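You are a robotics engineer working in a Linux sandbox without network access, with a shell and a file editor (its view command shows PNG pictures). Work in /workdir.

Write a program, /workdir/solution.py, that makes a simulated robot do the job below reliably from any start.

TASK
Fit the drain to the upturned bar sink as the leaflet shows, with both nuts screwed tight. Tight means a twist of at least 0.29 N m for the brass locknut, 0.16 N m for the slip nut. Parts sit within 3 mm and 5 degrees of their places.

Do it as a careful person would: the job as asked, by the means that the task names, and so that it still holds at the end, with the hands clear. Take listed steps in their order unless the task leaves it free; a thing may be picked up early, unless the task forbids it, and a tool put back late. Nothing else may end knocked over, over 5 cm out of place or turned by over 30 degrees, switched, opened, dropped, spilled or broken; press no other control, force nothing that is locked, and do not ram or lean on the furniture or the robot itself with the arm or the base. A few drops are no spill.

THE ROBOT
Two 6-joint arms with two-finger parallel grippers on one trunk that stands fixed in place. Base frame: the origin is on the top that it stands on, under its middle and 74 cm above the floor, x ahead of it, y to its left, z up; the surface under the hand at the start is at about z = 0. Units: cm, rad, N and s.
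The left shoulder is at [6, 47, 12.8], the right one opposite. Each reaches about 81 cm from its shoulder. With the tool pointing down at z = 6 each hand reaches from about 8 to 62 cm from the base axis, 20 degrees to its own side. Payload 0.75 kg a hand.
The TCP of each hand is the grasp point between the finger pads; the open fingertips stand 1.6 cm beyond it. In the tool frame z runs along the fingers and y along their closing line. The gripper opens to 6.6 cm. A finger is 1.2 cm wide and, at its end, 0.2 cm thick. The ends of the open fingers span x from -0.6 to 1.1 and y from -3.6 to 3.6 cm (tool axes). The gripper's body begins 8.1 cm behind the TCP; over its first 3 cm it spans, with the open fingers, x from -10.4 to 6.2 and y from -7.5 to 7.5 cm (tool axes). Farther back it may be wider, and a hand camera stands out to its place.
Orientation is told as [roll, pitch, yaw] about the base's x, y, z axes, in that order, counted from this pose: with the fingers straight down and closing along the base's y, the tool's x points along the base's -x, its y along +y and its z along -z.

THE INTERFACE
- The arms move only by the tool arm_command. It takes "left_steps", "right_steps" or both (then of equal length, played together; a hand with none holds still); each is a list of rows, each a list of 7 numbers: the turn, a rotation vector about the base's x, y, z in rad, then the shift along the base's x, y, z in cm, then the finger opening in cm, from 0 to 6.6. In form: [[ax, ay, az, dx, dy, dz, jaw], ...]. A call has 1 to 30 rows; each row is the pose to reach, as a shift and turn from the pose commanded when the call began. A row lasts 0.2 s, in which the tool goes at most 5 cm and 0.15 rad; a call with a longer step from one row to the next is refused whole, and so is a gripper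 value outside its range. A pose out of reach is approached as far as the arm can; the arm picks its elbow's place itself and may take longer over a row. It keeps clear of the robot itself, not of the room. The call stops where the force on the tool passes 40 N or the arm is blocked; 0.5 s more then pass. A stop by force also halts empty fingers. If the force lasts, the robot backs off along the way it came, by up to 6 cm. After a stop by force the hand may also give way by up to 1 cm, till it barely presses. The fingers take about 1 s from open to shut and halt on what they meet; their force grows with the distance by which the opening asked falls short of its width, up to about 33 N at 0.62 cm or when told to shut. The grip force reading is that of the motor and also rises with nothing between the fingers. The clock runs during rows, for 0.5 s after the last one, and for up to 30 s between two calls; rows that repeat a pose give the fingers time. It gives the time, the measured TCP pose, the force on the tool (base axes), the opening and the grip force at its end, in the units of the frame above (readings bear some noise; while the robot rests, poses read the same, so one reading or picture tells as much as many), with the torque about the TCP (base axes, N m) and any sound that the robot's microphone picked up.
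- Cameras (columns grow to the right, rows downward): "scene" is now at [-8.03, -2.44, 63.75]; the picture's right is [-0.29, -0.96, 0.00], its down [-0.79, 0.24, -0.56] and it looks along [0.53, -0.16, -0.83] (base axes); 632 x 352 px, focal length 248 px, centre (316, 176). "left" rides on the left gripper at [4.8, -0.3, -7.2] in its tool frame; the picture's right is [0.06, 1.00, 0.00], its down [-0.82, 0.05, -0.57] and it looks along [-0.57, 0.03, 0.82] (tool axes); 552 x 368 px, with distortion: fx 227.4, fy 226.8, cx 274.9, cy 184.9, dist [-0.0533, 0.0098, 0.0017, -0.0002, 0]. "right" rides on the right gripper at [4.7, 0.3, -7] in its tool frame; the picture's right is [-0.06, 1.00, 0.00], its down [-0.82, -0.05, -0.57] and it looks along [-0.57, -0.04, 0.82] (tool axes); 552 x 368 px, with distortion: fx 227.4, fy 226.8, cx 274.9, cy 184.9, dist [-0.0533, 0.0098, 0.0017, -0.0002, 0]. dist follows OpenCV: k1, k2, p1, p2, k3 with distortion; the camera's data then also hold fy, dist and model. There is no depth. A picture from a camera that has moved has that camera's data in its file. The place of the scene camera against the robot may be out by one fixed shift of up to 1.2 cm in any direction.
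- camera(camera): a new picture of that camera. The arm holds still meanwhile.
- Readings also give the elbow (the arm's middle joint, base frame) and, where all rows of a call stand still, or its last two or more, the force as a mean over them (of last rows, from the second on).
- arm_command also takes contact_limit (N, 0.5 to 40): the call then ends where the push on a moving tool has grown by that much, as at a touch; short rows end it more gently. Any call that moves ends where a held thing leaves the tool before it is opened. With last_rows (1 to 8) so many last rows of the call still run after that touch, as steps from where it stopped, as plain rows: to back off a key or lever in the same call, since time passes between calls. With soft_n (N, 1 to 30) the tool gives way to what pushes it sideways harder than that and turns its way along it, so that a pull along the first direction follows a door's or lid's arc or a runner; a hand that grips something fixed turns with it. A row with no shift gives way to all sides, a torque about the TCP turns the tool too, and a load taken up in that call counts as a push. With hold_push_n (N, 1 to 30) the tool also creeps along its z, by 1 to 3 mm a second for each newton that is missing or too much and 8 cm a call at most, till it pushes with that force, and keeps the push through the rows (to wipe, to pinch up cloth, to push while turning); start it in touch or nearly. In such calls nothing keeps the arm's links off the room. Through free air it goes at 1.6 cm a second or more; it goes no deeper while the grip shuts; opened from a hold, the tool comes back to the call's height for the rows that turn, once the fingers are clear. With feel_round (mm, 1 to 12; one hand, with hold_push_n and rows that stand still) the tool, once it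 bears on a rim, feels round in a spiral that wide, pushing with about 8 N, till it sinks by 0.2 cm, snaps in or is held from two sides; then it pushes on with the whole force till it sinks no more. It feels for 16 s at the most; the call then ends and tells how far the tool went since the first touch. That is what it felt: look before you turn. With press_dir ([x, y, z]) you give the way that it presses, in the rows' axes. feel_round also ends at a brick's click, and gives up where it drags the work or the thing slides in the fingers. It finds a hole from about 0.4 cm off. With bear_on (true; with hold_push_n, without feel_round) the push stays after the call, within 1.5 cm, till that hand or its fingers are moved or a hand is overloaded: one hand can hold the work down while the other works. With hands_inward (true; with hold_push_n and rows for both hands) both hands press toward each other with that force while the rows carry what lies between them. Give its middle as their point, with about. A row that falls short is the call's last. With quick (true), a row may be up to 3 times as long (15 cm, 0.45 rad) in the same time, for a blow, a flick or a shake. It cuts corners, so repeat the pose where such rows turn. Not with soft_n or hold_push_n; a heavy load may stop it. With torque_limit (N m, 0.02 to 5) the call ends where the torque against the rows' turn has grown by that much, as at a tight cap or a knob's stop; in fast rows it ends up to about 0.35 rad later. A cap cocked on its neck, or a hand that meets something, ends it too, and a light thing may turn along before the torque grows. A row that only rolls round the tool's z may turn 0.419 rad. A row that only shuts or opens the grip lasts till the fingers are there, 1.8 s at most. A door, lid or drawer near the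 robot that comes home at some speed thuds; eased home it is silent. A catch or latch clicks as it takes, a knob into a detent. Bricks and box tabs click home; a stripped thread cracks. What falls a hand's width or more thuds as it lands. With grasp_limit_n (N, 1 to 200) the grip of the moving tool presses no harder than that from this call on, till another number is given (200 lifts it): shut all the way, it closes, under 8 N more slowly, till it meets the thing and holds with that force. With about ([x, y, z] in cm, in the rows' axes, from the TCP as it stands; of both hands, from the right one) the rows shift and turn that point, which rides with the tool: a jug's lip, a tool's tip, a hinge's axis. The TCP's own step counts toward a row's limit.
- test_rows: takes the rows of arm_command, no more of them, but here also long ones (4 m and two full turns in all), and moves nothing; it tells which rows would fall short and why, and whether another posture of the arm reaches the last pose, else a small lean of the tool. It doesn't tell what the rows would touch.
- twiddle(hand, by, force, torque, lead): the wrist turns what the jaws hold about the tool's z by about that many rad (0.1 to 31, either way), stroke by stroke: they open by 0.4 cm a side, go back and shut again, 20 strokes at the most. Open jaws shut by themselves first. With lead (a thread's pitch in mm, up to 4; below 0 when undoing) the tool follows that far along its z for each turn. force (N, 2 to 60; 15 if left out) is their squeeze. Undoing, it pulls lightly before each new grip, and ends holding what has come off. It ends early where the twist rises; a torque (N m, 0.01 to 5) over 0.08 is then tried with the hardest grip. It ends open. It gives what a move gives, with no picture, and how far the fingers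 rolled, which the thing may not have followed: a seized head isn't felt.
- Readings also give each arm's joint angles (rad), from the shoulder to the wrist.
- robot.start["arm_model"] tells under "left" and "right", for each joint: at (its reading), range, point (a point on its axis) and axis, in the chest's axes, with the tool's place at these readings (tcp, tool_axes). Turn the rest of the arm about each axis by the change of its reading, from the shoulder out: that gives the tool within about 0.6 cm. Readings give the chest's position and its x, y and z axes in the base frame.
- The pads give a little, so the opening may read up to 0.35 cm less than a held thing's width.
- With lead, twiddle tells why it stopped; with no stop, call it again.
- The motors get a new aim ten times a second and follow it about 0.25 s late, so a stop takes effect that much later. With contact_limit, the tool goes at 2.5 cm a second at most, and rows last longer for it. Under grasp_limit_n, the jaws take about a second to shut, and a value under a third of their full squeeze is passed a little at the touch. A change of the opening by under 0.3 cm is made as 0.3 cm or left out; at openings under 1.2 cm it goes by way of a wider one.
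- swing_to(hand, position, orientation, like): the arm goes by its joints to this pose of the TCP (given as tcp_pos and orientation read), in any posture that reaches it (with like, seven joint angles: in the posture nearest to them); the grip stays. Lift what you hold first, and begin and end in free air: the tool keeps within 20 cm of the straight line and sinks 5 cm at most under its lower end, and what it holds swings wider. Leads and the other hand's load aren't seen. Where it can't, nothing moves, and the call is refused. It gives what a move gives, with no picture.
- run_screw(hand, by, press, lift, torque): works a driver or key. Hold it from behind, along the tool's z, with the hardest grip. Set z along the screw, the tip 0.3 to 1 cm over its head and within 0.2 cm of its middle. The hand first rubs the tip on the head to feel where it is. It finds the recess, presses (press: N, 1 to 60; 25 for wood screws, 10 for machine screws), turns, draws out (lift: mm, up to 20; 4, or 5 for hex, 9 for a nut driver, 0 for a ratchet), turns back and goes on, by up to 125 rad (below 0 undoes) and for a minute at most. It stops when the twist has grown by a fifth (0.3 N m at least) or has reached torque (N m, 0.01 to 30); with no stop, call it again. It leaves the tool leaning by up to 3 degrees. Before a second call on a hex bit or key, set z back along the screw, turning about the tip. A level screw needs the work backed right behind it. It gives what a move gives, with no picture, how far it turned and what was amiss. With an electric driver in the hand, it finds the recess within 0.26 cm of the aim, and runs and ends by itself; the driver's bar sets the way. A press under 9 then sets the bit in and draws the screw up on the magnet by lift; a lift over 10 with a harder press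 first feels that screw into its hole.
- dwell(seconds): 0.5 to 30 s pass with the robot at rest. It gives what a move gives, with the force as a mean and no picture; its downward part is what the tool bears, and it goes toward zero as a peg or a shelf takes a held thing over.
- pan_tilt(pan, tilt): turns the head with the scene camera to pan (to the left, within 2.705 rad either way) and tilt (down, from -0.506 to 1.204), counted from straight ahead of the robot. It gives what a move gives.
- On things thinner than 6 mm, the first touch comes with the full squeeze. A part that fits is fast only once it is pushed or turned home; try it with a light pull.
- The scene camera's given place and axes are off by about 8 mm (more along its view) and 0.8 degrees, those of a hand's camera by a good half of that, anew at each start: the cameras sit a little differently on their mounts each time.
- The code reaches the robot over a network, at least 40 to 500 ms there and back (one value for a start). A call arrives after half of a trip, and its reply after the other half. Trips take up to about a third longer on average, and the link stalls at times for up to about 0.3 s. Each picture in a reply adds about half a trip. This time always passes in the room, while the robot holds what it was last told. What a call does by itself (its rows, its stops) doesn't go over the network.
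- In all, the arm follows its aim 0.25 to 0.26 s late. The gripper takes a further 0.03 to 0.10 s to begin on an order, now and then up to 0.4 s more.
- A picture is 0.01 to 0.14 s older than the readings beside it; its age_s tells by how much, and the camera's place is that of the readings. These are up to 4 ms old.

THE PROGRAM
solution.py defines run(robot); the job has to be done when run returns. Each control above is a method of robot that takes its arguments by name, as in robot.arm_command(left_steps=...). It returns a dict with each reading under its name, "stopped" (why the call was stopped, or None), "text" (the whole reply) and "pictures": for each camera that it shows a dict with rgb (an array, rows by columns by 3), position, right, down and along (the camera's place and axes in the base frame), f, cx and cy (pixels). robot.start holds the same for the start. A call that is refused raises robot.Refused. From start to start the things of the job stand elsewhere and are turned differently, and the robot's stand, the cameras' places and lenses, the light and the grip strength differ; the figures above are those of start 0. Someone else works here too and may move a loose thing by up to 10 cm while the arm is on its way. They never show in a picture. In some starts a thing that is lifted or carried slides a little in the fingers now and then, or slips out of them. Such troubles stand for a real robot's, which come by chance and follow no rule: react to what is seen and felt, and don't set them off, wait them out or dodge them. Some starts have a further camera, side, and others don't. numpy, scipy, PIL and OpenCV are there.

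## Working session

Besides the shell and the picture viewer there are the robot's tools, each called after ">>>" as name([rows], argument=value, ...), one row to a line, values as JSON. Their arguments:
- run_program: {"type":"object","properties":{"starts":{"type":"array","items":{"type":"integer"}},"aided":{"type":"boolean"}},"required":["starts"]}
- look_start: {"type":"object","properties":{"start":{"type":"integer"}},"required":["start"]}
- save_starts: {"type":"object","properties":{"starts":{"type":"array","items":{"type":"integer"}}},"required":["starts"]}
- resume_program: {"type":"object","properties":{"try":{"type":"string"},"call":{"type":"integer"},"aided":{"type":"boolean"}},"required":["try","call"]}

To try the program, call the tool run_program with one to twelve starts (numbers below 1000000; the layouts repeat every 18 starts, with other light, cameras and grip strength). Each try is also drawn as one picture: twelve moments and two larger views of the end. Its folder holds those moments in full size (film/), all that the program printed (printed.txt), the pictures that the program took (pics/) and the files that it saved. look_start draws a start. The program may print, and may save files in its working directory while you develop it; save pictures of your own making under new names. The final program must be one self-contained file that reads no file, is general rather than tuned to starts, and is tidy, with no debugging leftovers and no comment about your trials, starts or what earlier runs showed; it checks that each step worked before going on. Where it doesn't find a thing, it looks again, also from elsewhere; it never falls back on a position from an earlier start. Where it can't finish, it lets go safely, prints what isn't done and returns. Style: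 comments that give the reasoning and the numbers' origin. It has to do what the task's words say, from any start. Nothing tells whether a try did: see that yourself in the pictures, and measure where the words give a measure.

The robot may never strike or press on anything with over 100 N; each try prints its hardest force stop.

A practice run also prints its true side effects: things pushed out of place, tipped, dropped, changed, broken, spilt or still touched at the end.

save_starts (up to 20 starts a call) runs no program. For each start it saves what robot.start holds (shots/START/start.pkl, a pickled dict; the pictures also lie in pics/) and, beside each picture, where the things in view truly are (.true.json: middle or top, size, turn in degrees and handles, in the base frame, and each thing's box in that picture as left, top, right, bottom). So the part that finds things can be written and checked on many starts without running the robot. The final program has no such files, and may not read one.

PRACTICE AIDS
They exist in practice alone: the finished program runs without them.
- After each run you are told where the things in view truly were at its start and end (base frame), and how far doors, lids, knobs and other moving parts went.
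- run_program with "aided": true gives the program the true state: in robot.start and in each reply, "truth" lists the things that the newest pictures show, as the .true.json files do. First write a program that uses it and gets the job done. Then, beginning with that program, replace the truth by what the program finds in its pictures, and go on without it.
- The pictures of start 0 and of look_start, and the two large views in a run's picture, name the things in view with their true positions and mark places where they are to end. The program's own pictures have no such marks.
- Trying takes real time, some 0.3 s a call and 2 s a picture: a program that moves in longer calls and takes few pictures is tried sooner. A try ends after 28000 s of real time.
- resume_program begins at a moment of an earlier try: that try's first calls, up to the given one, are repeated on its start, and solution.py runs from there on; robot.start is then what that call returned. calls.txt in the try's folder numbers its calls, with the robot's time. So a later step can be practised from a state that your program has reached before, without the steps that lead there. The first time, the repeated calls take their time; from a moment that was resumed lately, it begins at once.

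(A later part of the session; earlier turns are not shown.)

```bash
cd /workdir; cat src/f_job.py; cat dev/hooks.py dev/r1.py dev/mk.sh
```

```text
# ----------------------------------------------------------------------- job

class Load:
    """A part in a hand: its pose in the tool's axes, and the place that it was taken from."""

    def __init__(self, arm, task, held, origin):
        self.arm, self.task, self.shape, self.held, self.origin = arm, task, task.shape, held, origin

    @property
    def frame(self):
        return self.arm.tool @ self.held

    @property
    def pinched(self):
        """Whether the jaws stand at the part's width; the pads give by up to 0.35 cm, and nuts have corners."""
        return -0.6 < self.arm.reading("opening") - self.task.width < 0.4


class Wrench:
    """A hand astride a nut, which it turns about the nut's upright axis; a growing roll screws it down."""

    def __init__(self, arm, place):
        self.arm, self.place, self.roll, self.lean = arm, place.copy(), 0.0, 0.0
        self.sweep, self.brisk = 1.5, 0.4
        # A hand that cannot stand upright here leans, and then the whole arm has to swing round the nut.
        while self.lean < 0.6 and min(arm.ease(self.tool(roll, self.lean)) for roll in (-self.sweep, self.sweep)) < 0.24:
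            self.lean, self.sweep, self.brisk = self.lean + 0.05, 1.0, 0.13

    def tool(self, roll, lean, lift=0.0):
        turn = heading(bearing(self.arm, self.place) - roll, lean)
        return pose(turn, self.place + Z * (0.35 + lift) - turn[:, 2] * TIP_DEPTH)

    def way_in(self, clear):
        """Poses that bring the open fingers from a clear height to the nut: leaning, which reaches farther."""
        above = self.tool(0, max(self.lean, 0.5), 1.6)
        return [backed(above, clear), above, self.tool(0, max(self.lean, 0.15), 1.4), self.tool(0, self.lean)]

    def turn(self, roll, step):
        rolls = np.linspace(self.roll, roll, int(np.ceil(abs(roll - self.roll) / step)) + 1)
        through = self.arm.play([self.arm.centred(self.tool(each, self.lean)) for each in rolls])
        self.roll = roll if through else spin_of(self.tool(0, self.lean)[:3, :3] @ self.arm.tool[:3, :3].T)[2]
        note("turn", self.roll, "lag", self.arm.aimed[5] - self.arm.angles[5], self.arm.reading("wrist_torque"), self.arm.reading("contact_force"), self.arm.tool[:3, 3] - self.tool(self.roll, self.lean)[:3, 3], self.arm.reading("opening"))

    def tighten(self, twist):
        """Turn in short steps for the rest of a stroke.  Tells whether the nut came to bear the twist."""
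        # The wrist's own friction is up to 0.1 N m of the reading, and single readings chatter.
        least, borne, step = twist + 0.15, 0, 0.15
        while self.roll < self.sweep + 0.3 * (borne > 0):
            self.turn(self.roll + step, 0.05)
            torque = self.arm.reading("wrist_torque")[2]
            borne = borne + 1 if torque > least else 0
            if borne == 4:
                return True
            # Shorter steps once the nut bites, and next to none when it bears half as much again.
            step = 0.15 if torque < 0.22 else 0.05 if torque < 1.5 * least else 0.004
        return False


class Job(Workplace):
    def __init__(self, robot):
        super().__init__(robot)
        self.done = []
        self.last_seen = {}

    def prepare(self):
        self.survey()
        for arm in self.arms[::-1]:
            self.study_strainer(arm)
        for shape in PARTS:
            if shape not in self.world.things:
                self.hunt(shape, self.strainer * [1, 1, 0])

    def fit(self, task):
        """Bring one part to its place; after a mishap, go on from how things stand."""
        for attempt in range(7):
            try:
                if self.load and not self.load.pinched:
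                    self.lose()
                if not self.load:
                    self.pick(task, attempt)
                arm = self.load.arm
                self.put(attempt)
                self.confirm(arm, task, task.rest)
                return
            except Mishap as mishap:
                print(f"Going at it again: {mishap}.")
                note("MISHAP", mishap)
        raise Trouble(f"the {task.shape.name} would not go to its place")

    def lose(self):
        self.last_seen[self.load.shape] = self.load.frame[:3, 3] * [1, 1, 0]
        self.load = None

    def pick(self, task, attempt):
        shape = task.shape
        if shape not in self.world.things:
            self.hunt(shape, self.last_seen[shape])
        mark = self.world.things[shape]
        plans = plan_grasps(self.arms, task, mark.place, self.strainer, self.blocks(but=shape))
        if not plans:
            raise Trouble(f"no hand can take the {shape.name} where it lies")
        cost, arm, held, yaw = plans[attempt // 2 % len(plans)]
        note("plan", shape.name, mark.place, arm.side, cost, np.arcsin(inverse(held)[0, 2]), yaw)
        top = mark.place[2] + shape.top
        arm.jaw = task.opening
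        self.travel(arm, backed(tool_for(held, mark.place, yaw), top + STAND_OFF))
        view = self.look(arm)
        self.last_seen[shape] = mark.place.copy()
        if mark not in view.sightings:
            debug_view(view, [(shape, inverse(view.camera) @ mark.frame)])
            self.world.remove(shape)
            raise Mishap(f"the {shape.name} is not where it was")
        grasp = tool_for(held, self.world.local_place(view, mark), yaw)
        for tool, sideways, upward in ((backed(grasp, top + 0.7), 0.07, 0.3), (grasp, 0.1, 0.1)):
            arm.nudge(tool)
            miss = arm.settle(tool, sideways, upward)
            if length(miss[:2]) > 0.3 or abs(miss[2]) > upward + 0.25:
                note("miss", miss)
                arm.go(backed(grasp, top + STAND_OFF), stride=1.5)
                arm.sure = False
                raise Mishap(f"the fingers did not get down to the {shape.name}")
        arm.set_jaw(0, task.force)
        note("grip", shape.name, miss, arm.tool[:3, 3] - grasp[:3, 3], arm.reading("opening"), arm.reading("grasp_force"))
        self.world.remove(shape)
        load = Load(arm, task, held, mark.place.copy())
        if not load.pinched:
            arm.set_jaw(task.opening)
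            arm.go(backed(grasp, top + STAND_OFF), stride=1.5)
            raise Mishap(f"the fingers missed the {shape.name}")
        self.load = load
        arm.go(backed(grasp, top + STAND_OFF), stride=1.5)
        self.check_load(self.look(arm))

    def check_load(self, view):
        """Measure how the part sits in the fingers now.  Gives how far it has slid, in cm."""
        load, mount = self.load, self.load.arm.mount
        if not load.pinched:
            debug_view(view, [])
            raise Mishap(f"the {load.shape.name} slipped out of the fingers")
        view.blockers = [each for each in view.blockers if each[0] is not load.shape]
        # The jaws show that the part is there, so a fainter outline will do.
        sighting = view.find_tipped(load.shape, inverse(mount) @ load.held, 0.9, lenience=0.17)
        debug_view(view, [(load.shape, sighting.frame if sighting else inverse(mount) @ load.held)])
        if sighting is None:
            note("held not seen")
            return 0.0
        before, load.held = load.held, mount @ sighting.frame
        slide = difference(before, load.held, load.shape)
        note("held", slide, sighting.quality)
        return length(slide[:3]) + length(slide[3:]) * load.shape.radius

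    def put(self, attempt):
        load = self.load
        arm, task = load.arm, load.task
        base = self.world.things[task.base]
        axis = base.place

        def over(height):
            return tool_for(load.held, np.r_[axis[:2], self.strainer[2] + height], yaw)

        def plan_yaw():
            cost, yaw = best_yaw(arm, load.held, [self.strainer + Z * (task.entry + HOVER), self.strainer + Z * task.loose])
            if cost == np.inf:
                self.set_down()
                raise Mishap(f"the {task.shape.name} has turned too far in the fingers")
            return yaw
        yaw = plan_yaw()
        # First to one side, where the camera sees past the part to what it goes on.
        hover, aside = over(task.entry + HOVER), 0 if task.by_wall else task.shape.radius + 2.5
        self.travel(arm, max((moved(hover, hover[:3, 1] * side * aside) for side in (-1, 1)), key=arm.ease))
        view = self.look(arm)
        if self.check_load(view) > 0.3:
            yaw = plan_yaw()
        axis = self.world.local_place(view, base)
        note("axis", axis, base.place, base in view.sightings)
        # If the part has not gone on where the pictures say, try a little way round about.
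        axis = axis + 0.12 * (attempt > 2) * spin(Z * 2.1 * attempt) @ X
        arm.nudge(over(task.entry + HOVER), stride=1.0)
        for _ in range(3):
            arm.nudge(over(task.entry + 0.6))
            note("over", arm.settle(over(task.entry + 0.6), upward=0.2))
            if self.check_load(self.look(arm, learn=False)) < 0.15:
                break
        if not self.lower(over):
            arm.nudge(over(task.entry + HOVER))
            raise Mishap(f"the {task.shape.name} would not slide on")
        arm.set_jaw(task.width + 0.6 if task.by_wall else task.opening)
        self.load = None
        self.last_seen[task.shape] = axis * [1, 1, 0]
        tool = arm.tool
        clear = self.strainer[2] + max(0, task.loose + task.shape.top) + 2
        arm.nudge(moved(tool, Z * (clear - tool[2, 3] + TIP_DEPTH)) if task.by_wall else backed(tool, clear))

    def lower(self, over):
        """Slide the held part down its axis in short steps.  Tells whether a picture shows it all the way on."""
        arm, task = self.load.arm, self.load.task
        top = task.entry + 0.6
        for height in np.linspace(top, task.loose, int(np.ceil((top - task.loose) / 0.8)) + 1)[1:]:
            # Where it catches, it is rocked a little to each side.
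            for rock in (0 * X, X, Y, -X, -Y):
                arm.nudge(moved(over(height), 0.15 * rock))
                miss = arm.settle(moved(over(height), 0.15 * rock), sideways=0.12, upward=0.25, goes=3)
                note("down", height, miss, arm.reading("contact_force"))
                if not self.load.pinched:
                    raise Mishap(f"the {task.shape.name} slipped out of the fingers")
                if miss[2] < 0.35:
                    break
            else:
                return False
        for _ in range(3):
            self.check_load(self.look(arm, learn=False))
            frame = self.load.frame
            miss = frame[:3, 3] - (over(task.loose) @ self.load.held)[:3, 3]
            note("let go?", miss, tilt(frame))
            if length(miss[:2]) < 0.3 and miss[2] < 0.3 and tilt(frame) < 0.07:
                return True
            arm.nudge(over(task.loose))
            arm.settle(over(task.loose), sideways=0.12, upward=0.25, goes=3)
        return False

    def set_down(self):
        """Put the held part back where it came from, as level as the hand can."""
        load, arm = self.load, self.load.arm
        yaw = min(YAWS, key=lambda yaw: -min(arm.ease(tool_for(load.held, load.origin, yaw)), 0.5))
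        tool = tool_for(load.held, load.origin + 0.1 * Z, yaw)
        self.travel(arm, moved(tool, Z * STAND_OFF))
        arm.nudge(tool)
        arm.settle(tool, goes=3)
        arm.set_jaw(load.task.opening)
        self.lose()
        arm.go(backed(tool, load.origin[2] + load.shape.top + STAND_OFF), stride=1.5)

    def confirm(self, arm, task, height):
        """Look at a part on the sink, and mark it there if it sits as it should."""
        shape = task.shape
        self.world.remove(shape)
        for turn in (0, 0.5, -0.5):
            place = self.strainer + Z * height
            point = place + Z * (shape.top if shape.top > 3 else 0)
            tool = self.viewpoint(arm, point, turn, 0.3, 22 if shape.radius > 5 else 15)
            if tool is None:
                continue
            arm.jaw = OPEN
            arm.go(tool)
            view = self.look(arm)
            sighting = view.find_tipped(shape, inverse(view.camera) @ pose(place=place), 0.9)
            debug_view(view, [(shape, sighting.frame if sighting else inverse(view.camera) @ pose(place=place))])
            if sighting is None:
                note("seat: not seen")
                continue
            frame = view.camera @ sighting.frame
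            miss = frame[:3, 3] - self.strainer - Z * height
            note("seat", shape.name, miss, tilt(frame), sighting.quality)
            if length(miss[:2]) < 0.27 and abs(miss[2]) < 0.27 and tilt(frame) < 0.07:
                view.sightings[self.world.add(shape, frame[:3, 3], (0.3, 0.3, 0.3))] = sighting
                self.world.adjust()
                return
        raise Trouble(f"the {shape.name} does not sit in its place")

    def screw(self, task):
        """Run a nut down its thread stroke by stroke, then tighten it."""
        shape, mark = task.shape, self.world.things[task.shape]
        pitch, home, twist = task.thread
        # The nearer arm; of two that are about as near, the one that is already there.
        arm = min(self.arms, key=lambda each: length(each.shoulder - mark.place) + 0.02 * length(each.tool[:3, 3] - mark.place))
        wrench, clear = Wrench(arm, mark.place), self.summit + 2.5
        note("screw", arm.side, wrench.lean, arm.ease(wrench.tool(wrench.sweep, wrench.lean)))
        arm.jaw = OPEN
        self.travel(arm, wrench.way_in(clear)[0])
        wrench.place = self.world.local_place(self.look(arm), mark)
        for tool in wrench.way_in(clear)[1:]:
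            arm.nudge(tool)
            note("in", arm.settle(tool, goes=3))
        self.world.remove(shape)
        heights, tight = [], False
        # It ends when the nut is tight, or when four strokes have not brought it down by one stroke's worth.
        while not tight and (len(heights) < 5 or heights[-5] - heights[-1] > pitch * wrench.sweep / np.pi):
            wrench.turn(-wrench.sweep, wrench.brisk)
            view = self.look(arm, learn=False)
            sighting = view.find(shape, inverse(view.camera) @ pose(place=wrench.place), 0.3)
            if sighting:
                wrench.place[2] = (view.camera @ sighting.frame)[2, 3]
                note("nut", (view.camera @ sighting.frame)[:3, 3] - self.strainer, tilt(view.camera @ sighting.frame), sighting.quality)
            heights.append(max(wrench.place[2] - self.strainer[2], home - 0.2))
            # Briskly and with a light grip while the seat is surely some way off: the picture is good to 0.04 cm.
            free = min((heights[-1] - home - 0.06) / pitch * 2 * np.pi, 2 * wrench.sweep)
            if free > 0.5:
                arm.set_jaw(0, 12)
                wrench.turn(free - wrench.sweep, wrench.brisk)
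            if wrench.roll < wrench.sweep - 0.2:
                arm.set_jaw(0)
                tight = wrench.tighten(twist)
            wrench.place[2] -= pitch * (wrench.roll + wrench.sweep) / (2 * np.pi)
            arm.set_jaw(OPEN)
        wrench.turn(0, wrench.brisk)
        for tool in wrench.way_in(clear)[-2::-1]:
            arm.nudge(tool, stride=1.0)
        if not tight:
            raise Trouble(f"the {shape.name} turns without coming tight")
        self.confirm(arm, task, home)

    def finish(self):
        """Let go of anything still held, and take both hands clear."""
        try:
            if self.load and self.load.pinched:
                self.set_down()
            self.load = None
            for arm in self.arms:
                arm.jaw = OPEN
                self.park(arm)
        except (Trouble, self.robot.Refused) as trouble:
            print(f"The hands may not be clear: {trouble}.")

# ------------------------------------------------------------------ dev hooks
import pickle,time,os,sys,traceback
np.set_printoptions(precision=3,suppress=True,linewidth=200)
T0=time.time(); NPIC=[0]; ROBOT=[None]
def note(*a): print('  [c%d %ds]'%(ROBOT[0].calls,time.time()-T0),*[round(float(x),3) if isinstance(x,(float,np.floating)) else x for x in a],flush=True)
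def debug_view(view,items):
    im=cv2.resize(np.clip(255*(np.clip(view.image[:,:,::-1],0,255)/255.)**0.8,0,255).astype(np.uint8),None,fx=2,fy=2,interpolation=cv2.INTER_CUBIC)
    for shape,fr in items:
        for u in view.project(view.template(shape,fr,5)[0]): cv2.circle(im,tuple(int(a) for a in np.round((u+.5)*2-.5)),1,(0,255,0),-1)
    cv2.imwrite('dbg_%03d.jpg'%ROBOT[0].calls,im[::-1,::-1])
class Counted:
    def __init__(s,r,calls): s.r=r; s.calls=calls; s.start=r.start; s.Refused=r.Refused; s.truth={}; s.seen(r.start)
    def seen(s,reply):
        for t in reply.get('truth') or []:
            o=s.truth.get(t['name'])
            if o and (np.linalg.norm(np.subtract(o['centre'],t['centre']))>0.8 or abs(o['tilt']-t['tilt'])>2): print('      truth c%d'%s.calls,t['name'],t['centre'],t['tilt'],flush=True)
            elif o: continue
            s.truth[t['name']]=t
    def __getattr__(s,n):
        f=getattr(s.r,n)
        def g(**k):
            s.calls+=1; reply=f(**k); s.seen(reply)
            if reply.get('stopped') or 'out of reach' in reply.get('text',''): note('STOPPED',n,reply.get('stopped'),reply['text'][:300].replace('\n',' | '))
            return reply
        return g
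NAMED={k:v for k,v in list(globals().items()) if isinstance(v,Shape) or isinstance(v,type) and v.__module__==Shape.__module__ or k in ('sink_blocks','rack_blocks')}
NAMED.update({'task%d'%i:t for i,t in enumerate(TASKS)})
class P(pickle.Pickler):
    def persistent_id(s,o):
        if o is ROBOT[0]: return 'robot'
        if isinstance(o,(Shape,type,Task,type(sink_blocks))):
            for k,v in NAMED.items():
                if v is o: return k
class U(pickle.Unpickler):
    def persistent_load(s,k): return ROBOT[0] if k=='robot' else NAMED[k]
def save(job,tag):
    for v in job.world.views: v.forget()
    for a in job.arms: a.reply={k:v for k,v in a.reply.items() if k!='pictures'}
    with open('ck_%s.pkl'%tag,'wb') as f: P(f).dump((job,ROBOT[0].calls))
    note('CHECKPOINT',tag)
def begin(robot,path=None):
    ROBOT[0]=Counted(robot,0)
    if path is None: return Job(ROBOT[0])
    job,ROBOT[0].calls=U(open('/workdir/runs/'+path,'rb')).load()
    return job
def report(job):
    for sh,m in job.world.things.items(): note(sh.name,m.place,sum(m in v.sightings for v in job.world.views))
def work(job,first=0,screwed=True):
    try:
        for k,task in list(enumerate(TASKS))[first:]:
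            if k>first or screwed:
                job.fit(task); save(job,'%d'%(k+1))
            if task.thread: job.screw(task); save(job,'%ds'%(k+1))
        print('ALL DONE')
    except Trouble as t:
        note('TROUBLE',t); save(job,'trouble')
    job.finish()
def run(robot):
    job=begin(robot)
    job.prepare(); report(job); save(job,'0')
    work(job)
#!/bin/bash
cd /workdir; cat src/[a-f]_*.py dev/hooks.py $1 > solution.py; python3 -c "import ast;ast.parse(open('solution.py').read())"
```

```bash
cd /workdir; cat src/b_see.py
```

```text
# -------------------------------------------------------------------- shapes

class Shape:
    """A body of revolution: its outline as (radius, height), counter-clockwise.

    rims and walls name the corners and the sides (by their first corner) that
    show as edges; rest is the height of what it lies on when laid out.
    """
    CELL = 0.02

    def __init__(self, name, outline, rims, walls=(), colour=None, rest=0.0):
        self.name, self.rims, self.walls, self.colour, self.rest = name, rims, walls, colour, rest
        self.outline = np.array(outline, float)
        self.radius, self.top = self.outline.max(0)
        self.floor = self.outline[:, 1].min() - 0.1
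        self.middle = Z * np.mean(self.outline[list(rims), 1])
        cells = np.round((self.outline - [0, self.floor]) / self.CELL).astype(np.int32)
        section = np.zeros(cells.max(0)[::-1] + 6, np.uint8)
        cv2.fillPoly(section, [cells], 1)
        self.section = cv2.erode(section, np.ones((3, 3), np.uint8)) > 0
        self.sides = np.roll(self.outline, -1, 0) - self.outline
        self.least_quality = 0.62 if colour else 0.45

    def shows(self, points, eye):
        """Which points (in the shape's own axes) the body leaves open to the eye."""
        ways = (eye - points) / length(eye - points)[:, None]
        # Only rays through the ball round the body are followed, from where they may enter it.
        centre, ball = Z * (self.top + self.floor) / 2, np.hypot(self.radius, (self.top - self.floor) / 2)
        nearest = ((centre - points) * ways).sum(1)
        near = (length(points + nearest[:, None] * ways - centre) < ball) & (nearest > -ball)
        steps = np.r_[np.arange(0.05, 1, 0.05), np.arange(1, 2 * ball, max(0.12, ball / 50))]
        steps = np.minimum(np.maximum(nearest - ball, 0)[near, None] + steps, length(eye - points)[near, None])
        probes = points[near, None] + steps[..., None] * ways[near, None]
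        rows = np.clip((probes[..., 2] - self.floor) / self.CELL + 0.5, 0, self.section.shape[0] - 1)
        columns = np.minimum(length(probes[..., :2]) / self.CELL + 0.5, self.section.shape[1] - 1)
        shown = np.ones(len(points), bool)
        shown[near] = ~self.section[rows.astype(int), columns.astype(int)].any(1)
        return shown

    def edges(self, eye, focal, spacing=3.0):
        """Points on the edges that the eye sees, about spacing pixels apart, and their tangents."""
        pixel = length(eye - self.middle) / focal
        points, tangents = [], []
        for k in self.rims:
            count = int(np.clip(2 * np.pi * self.outline[k, 0] / (spacing * pixel), 14, 110))
            around = np.arange(count) * 2 * np.pi / count
            rim, tangent = revolve(self.outline[k], around), revolve((1, 0), around + np.pi / 2)
            across = np.cross(eye - rim, tangent)
            faces = [revolve(self.sides[j], around) for j in (k - 1, k)]
            widths = np.array([(face * across).sum(1) / length(across) for face in faces])
            # A crease next to a face under 3 pixels wide melts into the edge beyond that face.
            clear = (widths[0] * widths[1] < 0) | (np.abs(widths).min(0) > 3 * pixel)
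            points.append(rim[clear])
            tangents.append(tangent[clear])
        for k in self.walls:
            corner, side = self.outline[k], self.sides[k]
            cosine = (corner[0] + side[0] * (eye[2] - corner[1]) / side[1]) / max(length(eye[:2]), 1e-6)
            if abs(cosine) < 1:
                count = int(np.clip(length(side) * length(eye[:2]) / length(eye) / (spacing * pixel), 1, 30))
                along = corner + side * ((np.arange(count) + 0.5) / count)[:, None]
                for sign in (-1, 1):
                    around = np.full(count, np.arctan2(eye[1], eye[0]) + sign * np.arccos(cosine))
                    points.append(revolve(along.T, around))
                    tangents.append(revolve(side / length(side), around))
        points, tangents = np.vstack(points), np.vstack(tangents)
        shown = self.shows(points, eye)
        return points[shown], tangents[shown]

    def patches(self, eye):
        """Points on the faces that the eye sees, and on the ground round them."""
        around = np.arange(12) * np.pi / 6
        faces = np.vstack([revolve(corner + side * share, around) for corner, side in zip(self.outline, self.sides)
                           if length(side) > 0.3 for share in ((0.5,) if length(side) < 3 else (0.2, 0.5, 0.8))])
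        ground = np.vstack([revolve((self.radius + 0.7, 0), around), revolve((self.outline[:, 0].min() - 0.7, 0), around)])
        return faces[self.shows(faces, eye)], ground[self.shows(ground, eye)]


def revolve(point, around):
    radius, height = point
    return np.stack([radius * np.cos(around), radius * np.sin(around), height + 0 * around], 1)


# Outlines measured from close pictures.  The strainer's heights count from its top.
GASKET = Shape("rubber gasket", [(4.4, 0), (5.6, 0), (5.6, 0.4), (4.4, 0.4)], range(4), colour="black", rest=1.6)
RING = Shape("friction ring", [(4.4, 0), (5.6, 0), (5.6, 0.2), (4.4, 0.2)], range(4), colour="red", rest=1.6)
CUP = Shape("pressure cup", [(4.5, 0), (5.5, 0), (5.5, 0.27), (4.75, 0.27), (4.75, 2.07), (2.85, 3.9), (2.85, 5.2),
                             (2.45, 5.2), (2.45, 3.87), (4.5, 1.8)], (1, 2, 4, 5, 6, 7, 8), (3, 4, 5), "steel")
LOCKNUT = Shape("locknut", [(2.5, 0), (2.95, 0), (2.95, 1.1), (2.5, 1.1)], range(4), (1,), "brass")
WASHER = Shape("sealing washer", [(1.18, 0), (1.45, 0), (1.55, 0.7), (2.05, 0.7), (2.05, 0.95), (1.55, 0.95),
                                  (1.42, 1.65), (1.18, 1.65)], (0, 3, 4, 6, 7), colour="blue")
TAILPIECE = Shape("tailpiece", [(1.6, 0), (2.05, 0), (2.05, 0.2), (1.9, 0.2), (1.89, 7.78), (1.75, 8), (1.58, 8)],
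                  (0, 1, 4, 6), (3,), "white")
SLIP_NUT = Shape("slip nut", [(2.2, 0), (2.6, 0), (2.51, 1.6), (1.96, 1.6), (1.96, 1.3), (2.2, 1.3)], range(4),
                 colour="white")
STRAINER = Shape("strainer", [(0, -8.8), (4.25, -8.8), (4.23, -6.94), (4.16, -6.55), (2.32, -4.88), (2.35, -1.87),
                              (2.1, -1.57), (2.09, -0.17), (2.01, 0), (1.66, 0), (1.65, -1.77), (0, -1.77)],
                 (2, 3, 4, 8, 9), (1, 4, 6), rest=19.96)
# The bowl is square; as something that hides other things, a drum of its mean width will do.
BOWL = Shape("sink", [(0, -20), (12, -20), (11, -8.9), (0, -8.9)], (2,))
PARTS = (GASKET, RING, CUP, LOCKNUT, WASHER, TAILPIECE, SLIP_NUT)


# ------------------------------------------------------------------ pictures

# Straight edges of one finger's outline, in tool axes with y counted from the jaw's
# half opening; the side on which the finger lies; how many points to try on each.
FINGER_EDGES = (((0.872, 0.012, 1.616), (0.152, 0.004, 1.610), -1, 6),
                ((-0.048, -0.010, 1.767), (-2.230, 0.590, -4.307), -1, 30),
                ((0.924, 0.277, 1.422), (1.738, 2.011, -2.609), 1, 20),
                ((1.765, 0.797, -5.125), (0.695, 0.762, -5.129), 1, 12),
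                ((1.068, 0.585, -4.323), (1.791, 0.618, -5.086), -1, 8))
FINGER_OUTLINE = np.array([(-2.6, 0.68, -5.3), (-1.3, 0.34, -1.8), (0, 0, 1.62), (0.95, 0, 1.62), (0.95, 0.22, 1.62),
                           (1.85, 2.1, -2.8)])


def sample(image, pixels, how=cv2.INTER_LINEAR):
    flat = np.reshape(pixels, (-1, 2)).astype(np.float32)
    values = [cv2.remap(image, flat[None, k:k + 30000], None, how, borderMode=cv2.BORDER_CONSTANT)[0]
              for k in range(0, len(flat), 30000)]
    return np.concatenate(values or [[]]).reshape(pixels.shape[:-1] + image.shape[2:])


def peak(values, index):
    """How far a parabola through a sampled peak puts it beside its sample."""
    rows = np.arange(len(index))
    before, at, after = values[rows, index - 1], values[rows, index], values[rows, index + 1]
    return np.clip(0.5 * (before - after) / np.minimum(before - 2 * at + after, -1e-6), -0.5, 0.5)


def ramp(values, low, high):
    return np.clip((values - low) / (high - low), 0, 1)


class View:
    """One picture of a hand's camera."""

    def __init__(self, arm, picture):
        self.arm, self.sightings, self.blockers = arm, {}, []
        arm.told_mounts.append(inverse(arm.read_pose()) @ told_pose(picture))
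        self.angles = arm.unchain(told_pose(picture) @ inverse(squared_up(np.mean(arm.told_mounts, 0))))
        self.opening = float(arm.reading("opening"))
        self.focal = np.array([picture["f"], picture.get("fy", picture["f"])])
        self.centre = np.array([picture["cx"], picture["cy"]])
        self.dist = picture.get("dist", np.zeros(5))
        self.image = cv2.GaussianBlur(picture["rgb"].astype(np.float32), (0, 0), 0.6)

    @property
    def camera(self):
        return self.arm.tool_at(self.angles) @ self.arm.mount

    def project(self, points):
        """Pixels of points in camera axes; far beside the picture for what the lens cannot see."""
        depth = np.maximum(points[..., 2], 1e-3)
        x, y = points[..., 0] / depth, points[..., 1] / depth
        square = np.minimum(x * x + y * y, 4)
        k1, k2, p1, p2, k3 = self.dist
        bulge = 1 + square * (k1 + square * (k2 + square * k3))
        warp = np.stack([2 * p1 * x * y + p2 * (square + 2 * x * x), p1 * (square + 2 * y * y) + 2 * p2 * x * y], -1)
        flat = np.stack([x, y], -1) * bulge[..., None] + warp * (square < 4)[..., None]
        return np.clip(flat * self.focal + self.centre, -5000, 5000)

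    def normals(self, points, tangents):
        along = self.project(points + 0.02 * tangents) - self.project(points)
        return along[..., ::-1] * [1, -1] / (length(along)[..., None] + 1e-9)

    def prepare(self):
        """Blank out the fingers, and work out the edges' direction at every pixel."""
        height, width = self.image.shape[:2]
        free = np.ones((height, width), np.uint8)
        for sign in (-1, 1):
            outline = (FINGER_OUTLINE + Y * self.opening / 2) * [1, sign, 1]
            pixels = self.project(carry(inverse(self.arm.mount), outline))
            border = self.centre[0] + sign * 2 * width
            corners = [(border, pixels[-1, 1]), (border, 2 * height), (pixels[0, 0], 2 * height)]
            cv2.fillPoly(free, [np.round(np.vstack([pixels, corners])).astype(np.int32)], 0)
        self.free = cv2.erode(free, np.ones((9, 9), np.uint8), borderValue=0).astype(np.float32)
        across, down = (cv2.Sobel(self.image, cv2.CV_32F, *way) / 8 for way in ((1, 0), (0, 1)))
        xx, yy, xy = ((a * b).mean(2) for a, b in ((across, across), (down, down), (across, down)))
        # Twice the gradient's angle, so that dark on light and light on dark count alike;
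        # its length fades under some 3 grey levels a pixel, which is the grain's size.
        self.grain = np.dstack([xx - yy, 2 * xy]) / (xx + yy + 9)[..., None] * self.free[..., None]
        self.colours = self.judge_colours()

    def forget(self):
        """Keep the sightings, and free the memory of the picture."""
        self.image = self.free = self.grain = self.colours = None

    def edge_score(self, pixels, normals):
        """For each row of pixels: how well edges with these normals run there, from 0 to about 1."""
        doubled = np.stack([normals[..., 0]**2 - normals[..., 1]**2, 2 * normals[..., 0] * normals[..., 1]], -1)
        seen = sample(self.free, pixels).sum(-1)
        return (sample(self.grain, pixels) * doubled).sum((-1, -2)) / np.maximum(seen, 0.55 * pixels.shape[-2])

    def in_sight(self, points, but=None):
        """Which points (camera axes) neither the fingers nor the known things hide."""
        shown = sample(self.free, self.project(points)) > 0.99
        for shape, frame in self.blockers:
            if shape is not but:
                own = inverse(frame)
                shown[shown] = shape.shows(carry(own, points[shown]), own[:3, 3])
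        return shown

    def template(self, shape, guess, spacing=3.0):
        """The edge points and tangents of a shape that should show (camera axes), and their share of all."""
        points, tangents = shape.edges(inverse(guess)[:3, 3], self.focal[0], spacing)
        shown = self.in_sight(carry(guess, points), shape)
        return carry(guess, points[shown]), tangents[shown] @ guess[:3, :3].T, shown.mean()

    def slide(self, shape, guess, sideways, deep):
        """The best place for a shape within so many cm across and along the line of sight."""
        points, tangents, _ = self.template(shape, guess, 4.5)
        if len(points) < 8:
            return guess, 0.0
        normals, middle = self.normals(points, tangents), carry(guess, shape.middle)
        sight = middle / length(middle)
        right = np.cross(Y, sight) / length(np.cross(Y, sight))
        pixel = length(middle) / self.focal[0]
        # Steps that shift the outline by 1.5 pixels, sideways or by its change of size.
        across = steps_within(sideways, 1.5 * pixel)
        along = steps_within(deep, 1.5 * pixel * length(middle) / shape.radius)
        shifts = np.array(np.meshgrid(across, across, along)).reshape(3, -1).T @ [right, np.cross(sight, right), sight]
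        scores = self.edge_score(self.project(points + shifts[:, None]), normals)
        return moved(guess, shifts[scores.argmax()]), scores.max()

    def find_edges(self, pixels, normals, reach):
        """Along each normal, the nearest strong edge: its distance and strength (0: none)."""
        steps = np.arange(-reach - 1.5, reach + 1.6, 0.5)
        beside = normals[:, ::-1] * [1, -1]
        lines = pixels[:, None] + steps[:, None] * normals[:, None]
        profile = np.mean([sample(self.image, lines + side * beside[:, None], cv2.INTER_CUBIC)
                           for side in (-1.2, 0, 1.2)], 0)
        slope = length(profile[:, 2:] - profile[:, :-2]) / np.sqrt(3)
        inner = slope[:, 1:-1]
        merit = ((inner >= slope[:, :-2]) & (inner > slope[:, 2:]) & (inner > 1.8)) * np.sqrt(inner) \
            * np.exp(-(steps[2:-2] / reach)**2)
        best = merit.argmax(1) + 1
        return steps[best + 1] + 0.5 * peak(slope, best), slope[np.arange(len(best)), best] * (merit.max(1) > 0)

    def fit(self, shape, guess, tilt_doubt=0.04, reaches=(3.5, 2.5, 2, 1.5)):
        """Draw a shape's outline onto the picture's edges.  Gives a Sighting, or None."""
        found = guess
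        prior = np.diag([0.25] * 3 + [tilt_doubt**-2] * 2)
        for reach in reaches:
            points, tangents, share = self.template(shape, found)
            if len(points) < 16 or share < 0.15:
                return None
            own, pixels, normals = carry(inverse(found), points), self.project(points), self.normals(points, tangents)
            distance, strength = self.find_edges(pixels, normals, reach)
            aims = (pixels * normals).sum(1) + distance

            def misses(frame):
                return (self.project(carry(frame, own)) * normals).sum(1) - aims
            for _ in range(3):
                miss = misses(found)
                slopes = np.stack([misses(nudged(found, shape, step)) - miss for step in 1e-4 * np.eye(5)], 1) / 1e-4
                # Neighbouring points share their errors, so each counts as if 0.8 pixels off.
                weights = np.minimum(strength / 10, 1) / (1 + (3 * miss / reach)**2) / 0.8**2
                firmness = slopes.T @ (slopes * weights[:, None]) + prior
                pull = slopes.T @ (weights * miss) + prior @ difference(guess, found, shape)
                found = nudged(found, shape, -np.linalg.solve(firmness, pull))
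        quality = np.mean((np.abs(miss) < 0.8) & (strength > 0))
        return Sighting(shape, found, np.linalg.inv(firmness), quality, share, self.focal[0])

    def find(self, shape, guess, reach, tilt_doubt=0.04, lenience=0.0):
        """A shape within so many cm of a guess, if its outline and its colour are there; else None."""
        if reach > length(carry(guess, shape.middle)) / self.focal[0]:
            guess = self.slide(shape, guess, reach, reach)[0]
        sighting = self.fit(shape, guess, tilt_doubt)
        if sighting is None or sighting.quality < shape.least_quality - lenience:
            return None
        if shape.colour:
            body = carry(sighting.frame, shape.patches(inverse(sighting.frame)[:3, 3])[0])
            body = body[self.in_sight(body, shape)]
            if len(body) and sample(self.colours[shape.colour], self.project(body)).mean() < 0.15:
                return None
        return sighting

    def find_tipped(self, shape, guess, reach, lenience=0.0):
        """As find, for a shape that may also have tipped by up to some 25 degrees."""
        found = [self.find(shape, guess, reach, 0.12, lenience)]
        if not found[0] or found[0].quality < 0.75:
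            tips = [revolve((size, 0), np.arange(count) * 2 * np.pi / count) for size, count in ((0.13, 6), (0.3, 10))]
            slid = [self.slide(shape, nudged(guess, shape, np.r_[0, 0, 0, tip[:2]]), reach, reach) for tip in np.vstack(tips)]
            found += [self.find(shape, each, 0, 0.12, lenience) for each, _ in sorted(slid, key=lambda each: -each[1])[:4]]
        return max(filter(None, found), key=lambda sighting: sighting.quality, default=None)

    def judge_colours(self):
        """How much each pixel is like each part's colour, judged against the table's own."""
        logs = np.log(cv2.GaussianBlur(self.image, (0, 0), 0.5) + 8)
        tones = np.dstack([logs[..., 0] - logs[..., 1], logs[..., 1] - logs[..., 2], logs[..., 1]])
        red, yellow, _ = tones.transpose(2, 0, 1)
        brown = (self.free > 0) & (np.abs(red - 0.3) < 0.16) & (np.abs(yellow - 0.25) < 0.2)
        if brown.mean() > 0.15:
            self.arm.table_tone = np.median(tones[brown], 0)
        red, yellow, light = (tones - self.arm.table_tone).transpose(2, 0, 1)
        plain = ramp(red, -0.1, -0.18) * ramp(red, -0.6, -0.45) * ramp(yellow, 0.15, 0.0)
        return {"red": ramp(red, 0.12, 0.28), "blue": ramp(red + yellow, -0.75, -1.1),
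                "brass": ramp(yellow, 0.15, 0.4) * ramp(red, 0.35, 0.2), "steel": plain,
                "white": plain * ramp(light, -0.2, 0.15), "black": ramp(light, -0.15, -0.35) * ramp(red, -0.03, -0.1),
                "table": ramp(light, 0.35, 0.15) * ramp(np.hypot(red, yellow), 0.18, 0.1)}

    def search(self, shape, places):
        """Try a shape upright at all these places (base axes).  Gives the likeliest Sightings."""
        to_camera = inverse(self.camera)
        eye = self.camera[:3, 3]
        places = places[(sample(self.free, self.project(carry(to_camera, places + shape.middle))) > 0)
                        & (length(places - eye) < 70)]
        away = length((eye - places)[:, :2])
        bearing = np.arctan2(*(eye - places)[:, 1::-1].T)
        scores = np.zeros(len(places))
        # The shape looks the same from all places that are equally far from under the camera.
        for band in np.unique(np.round(away / 4)):
            chosen = np.flatnonzero(np.round(away / 4) == band)
            own_eye = np.array([4 * band + 0.1, 0, eye[2] - places[0, 2]])
            turns = to_camera[:3, :3] @ Rotation.from_rotvec(bearing[chosen, None] * Z).as_matrix()
            origins = carry(to_camera, places[chosen])[:, None]

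            def placed(points):
                return points @ turns.transpose(0, 2, 1) + origins
            if shape.colour:
                body, ground = (sample(self.colours[shape.colour] * self.free, self.project(placed(points))).mean(1)
                                for points in shape.patches(own_eye))
                scores[chosen] = body - ground
            else:
                points, tangents = shape.edges(own_eye, self.focal[0], 7)
                normals = self.normals(placed(points), tangents @ turns.transpose(0, 2, 1))
                scores[chosen] = self.edge_score(self.project(placed(points)), normals)
        results = []
        while len(places) and scores.max() > 0.25 and len(results) < 3:
            best = scores.argmax()
            guess = to_camera @ pose(place=places[best])
            guess, score = self.slide(shape, guess, 0.7, 0.06 * length(guess[:3, 3]))
            sighting = self.fit(shape, guess)
            if sighting:
                sighting.merit = score * sighting.quality * scores[best] * min(1, sighting.share / 0.55)
            results.append(sighting)
            scores[length(places - places[best]) < shape.radius] = 0
        return sorted(filter(None, results), key=lambda sighting: -sighting.merit)


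def steps_within(reach, step):
    count = min(int(np.ceil(reach / step)), 14)
    return np.linspace(-reach, reach, 2 * count + 1)


def nudged(frame, shape, step):
    """A shape's pose, shifted in the outer axes and tilted about its own middle."""
    turn = frame[:3, :3] @ spin([step[3], step[4], 0])
    return pose(turn, carry(frame, shape.middle) + step[:3] - turn @ shape.middle)


def difference(first, second, shape):
    """The step of nudged() that leads from one pose to another; a turn about the axis is no step."""
    axis = first[:3, :3].T @ second[:3, 2]
    return np.r_[carry(second, shape.middle) - carry(first, shape.middle), -axis[1], axis[0]]


class Sighting:
    """A shape's pose in a camera's axes, and the covariance of the steps of nudged()."""

    def __init__(self, shape, frame, spread, quality, share, focal):
        self.shape, self.frame, self.quality, self.share = shape, frame, quality, share
        middle = carry(frame, shape.middle)
        pixel = length(middle) / focal
        # Blur and shine shift a whole outline by some 0.2 pixels, however many points it has.
        bias = 0.2 * pixel / shape.radius
        self.spread = spread + np.diag([(0.2 * pixel)**2] * 3 + [(2 * bias)**2] * 2)
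        self.spread[:3, :3] += np.outer(middle, middle) * bias**2


def measure_mount(views):
    """The camera's true seat on the hand, from where the open fingers show.

    Gives the change from the told mount, and its covariance.
    """
    view = views[0]
    # The fingers are dark and stay put while all else changes, so the mean shows them alone.
    image = np.mean([each.image.max(2) for each in views], 0)
    points, tangents, signs = [], [], []
    for first, last, side, count in FINGER_EDGES:
        for sign in (-1, 1):
            points.append((np.linspace(first, last, count) + Y * OPEN / 2) * [1, sign, 1])
            tangents += [np.subtract(last, first) * [1, sign, 1] / length(np.subtract(last, first))] * count
            signs += [side * sign] * count
    points, tangents, signs = np.vstack(points), np.array(tangents), np.array(signs)
    told = view.arm.told_mounts[0]

    def pixels_at(change):
        return view.project(carry(inverse(remount(told, change)), points))

    def normals_at(change):
        mount = remount(told, change)
        return signs[:, None] * view.normals(carry(inverse(mount), points), tangents @ mount[:3, :3])
    logs = np.log(image + 20)
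    change = np.zeros(6)
    for reach, blur in ((1.4, 4.0), (0.25, 1.5)):
        soft = cv2.GaussianBlur(logs, (0, 0), blur)
        slope = np.dstack([cv2.Sobel(soft, cv2.CV_32F, 1, 0), cv2.Sobel(soft, cv2.CV_32F, 0, 1)]) * blur
        axis = np.linspace(-reach, reach, 21)
        shifts = change[3:] + np.array(np.meshgrid(axis, axis, axis)).reshape(3, -1).T
        pixels = view.project((points - told[:3, 3] - shifts[:, None]) @ told[:3, :3])
        change[3:] = shifts[np.tanh((sample(slope, pixels) * normals_at(change)).sum(2)).sum(1).argmax()]
    prior = np.diag(np.r_[DOUBT[CAM_TURN], DOUBT[CAM_SHIFT]]**-2)
    for reach in (6, 5, 4, 3, 2, 2):
        pixels, normals = pixels_at(change), normals_at(change)
        steps = np.arange(-reach - 1.5, reach + 1.6, 0.5)
        profile = sample(image, pixels[:, None] + steps[:, None] * normals[:, None], cv2.INTER_CUBIC)
        slope = profile[:, 2:] - profile[:, :-2]
        best = slope[:, 1:-1].argmax(1) + 1
        aims = (pixels * normals).sum(1) + steps[best + 1] + 0.5 * peak(slope, best)
        usable = (slope.max(1) > 3) & (np.abs(pixels - view.centre) < view.centre - 12).all(1)
        for _ in range(3):
            miss = (pixels_at(change) * normals).sum(1) - aims
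            slopes = np.stack([(pixels_at(change + step) * normals).sum(1) - aims - miss
                               for step in 1e-5 * np.eye(6)], 1) / 1e-5
            weights = usable / (1 + (4 * miss / reach)**2)
            firmness = slopes.T @ (slopes * weights[:, None]) + prior
            change -= np.linalg.solve(firmness, slopes.T @ (weights * miss) + prior @ change)
    if np.sum(usable & (np.abs(miss) < 1)) < 50:
        raise Trouble(f"the {view.arm.side} camera does not show the fingers")
    return change, np.linalg.inv(firmness) + np.diag([0.001] * 3 + [0.04, 0.02, 0.03])**2
```

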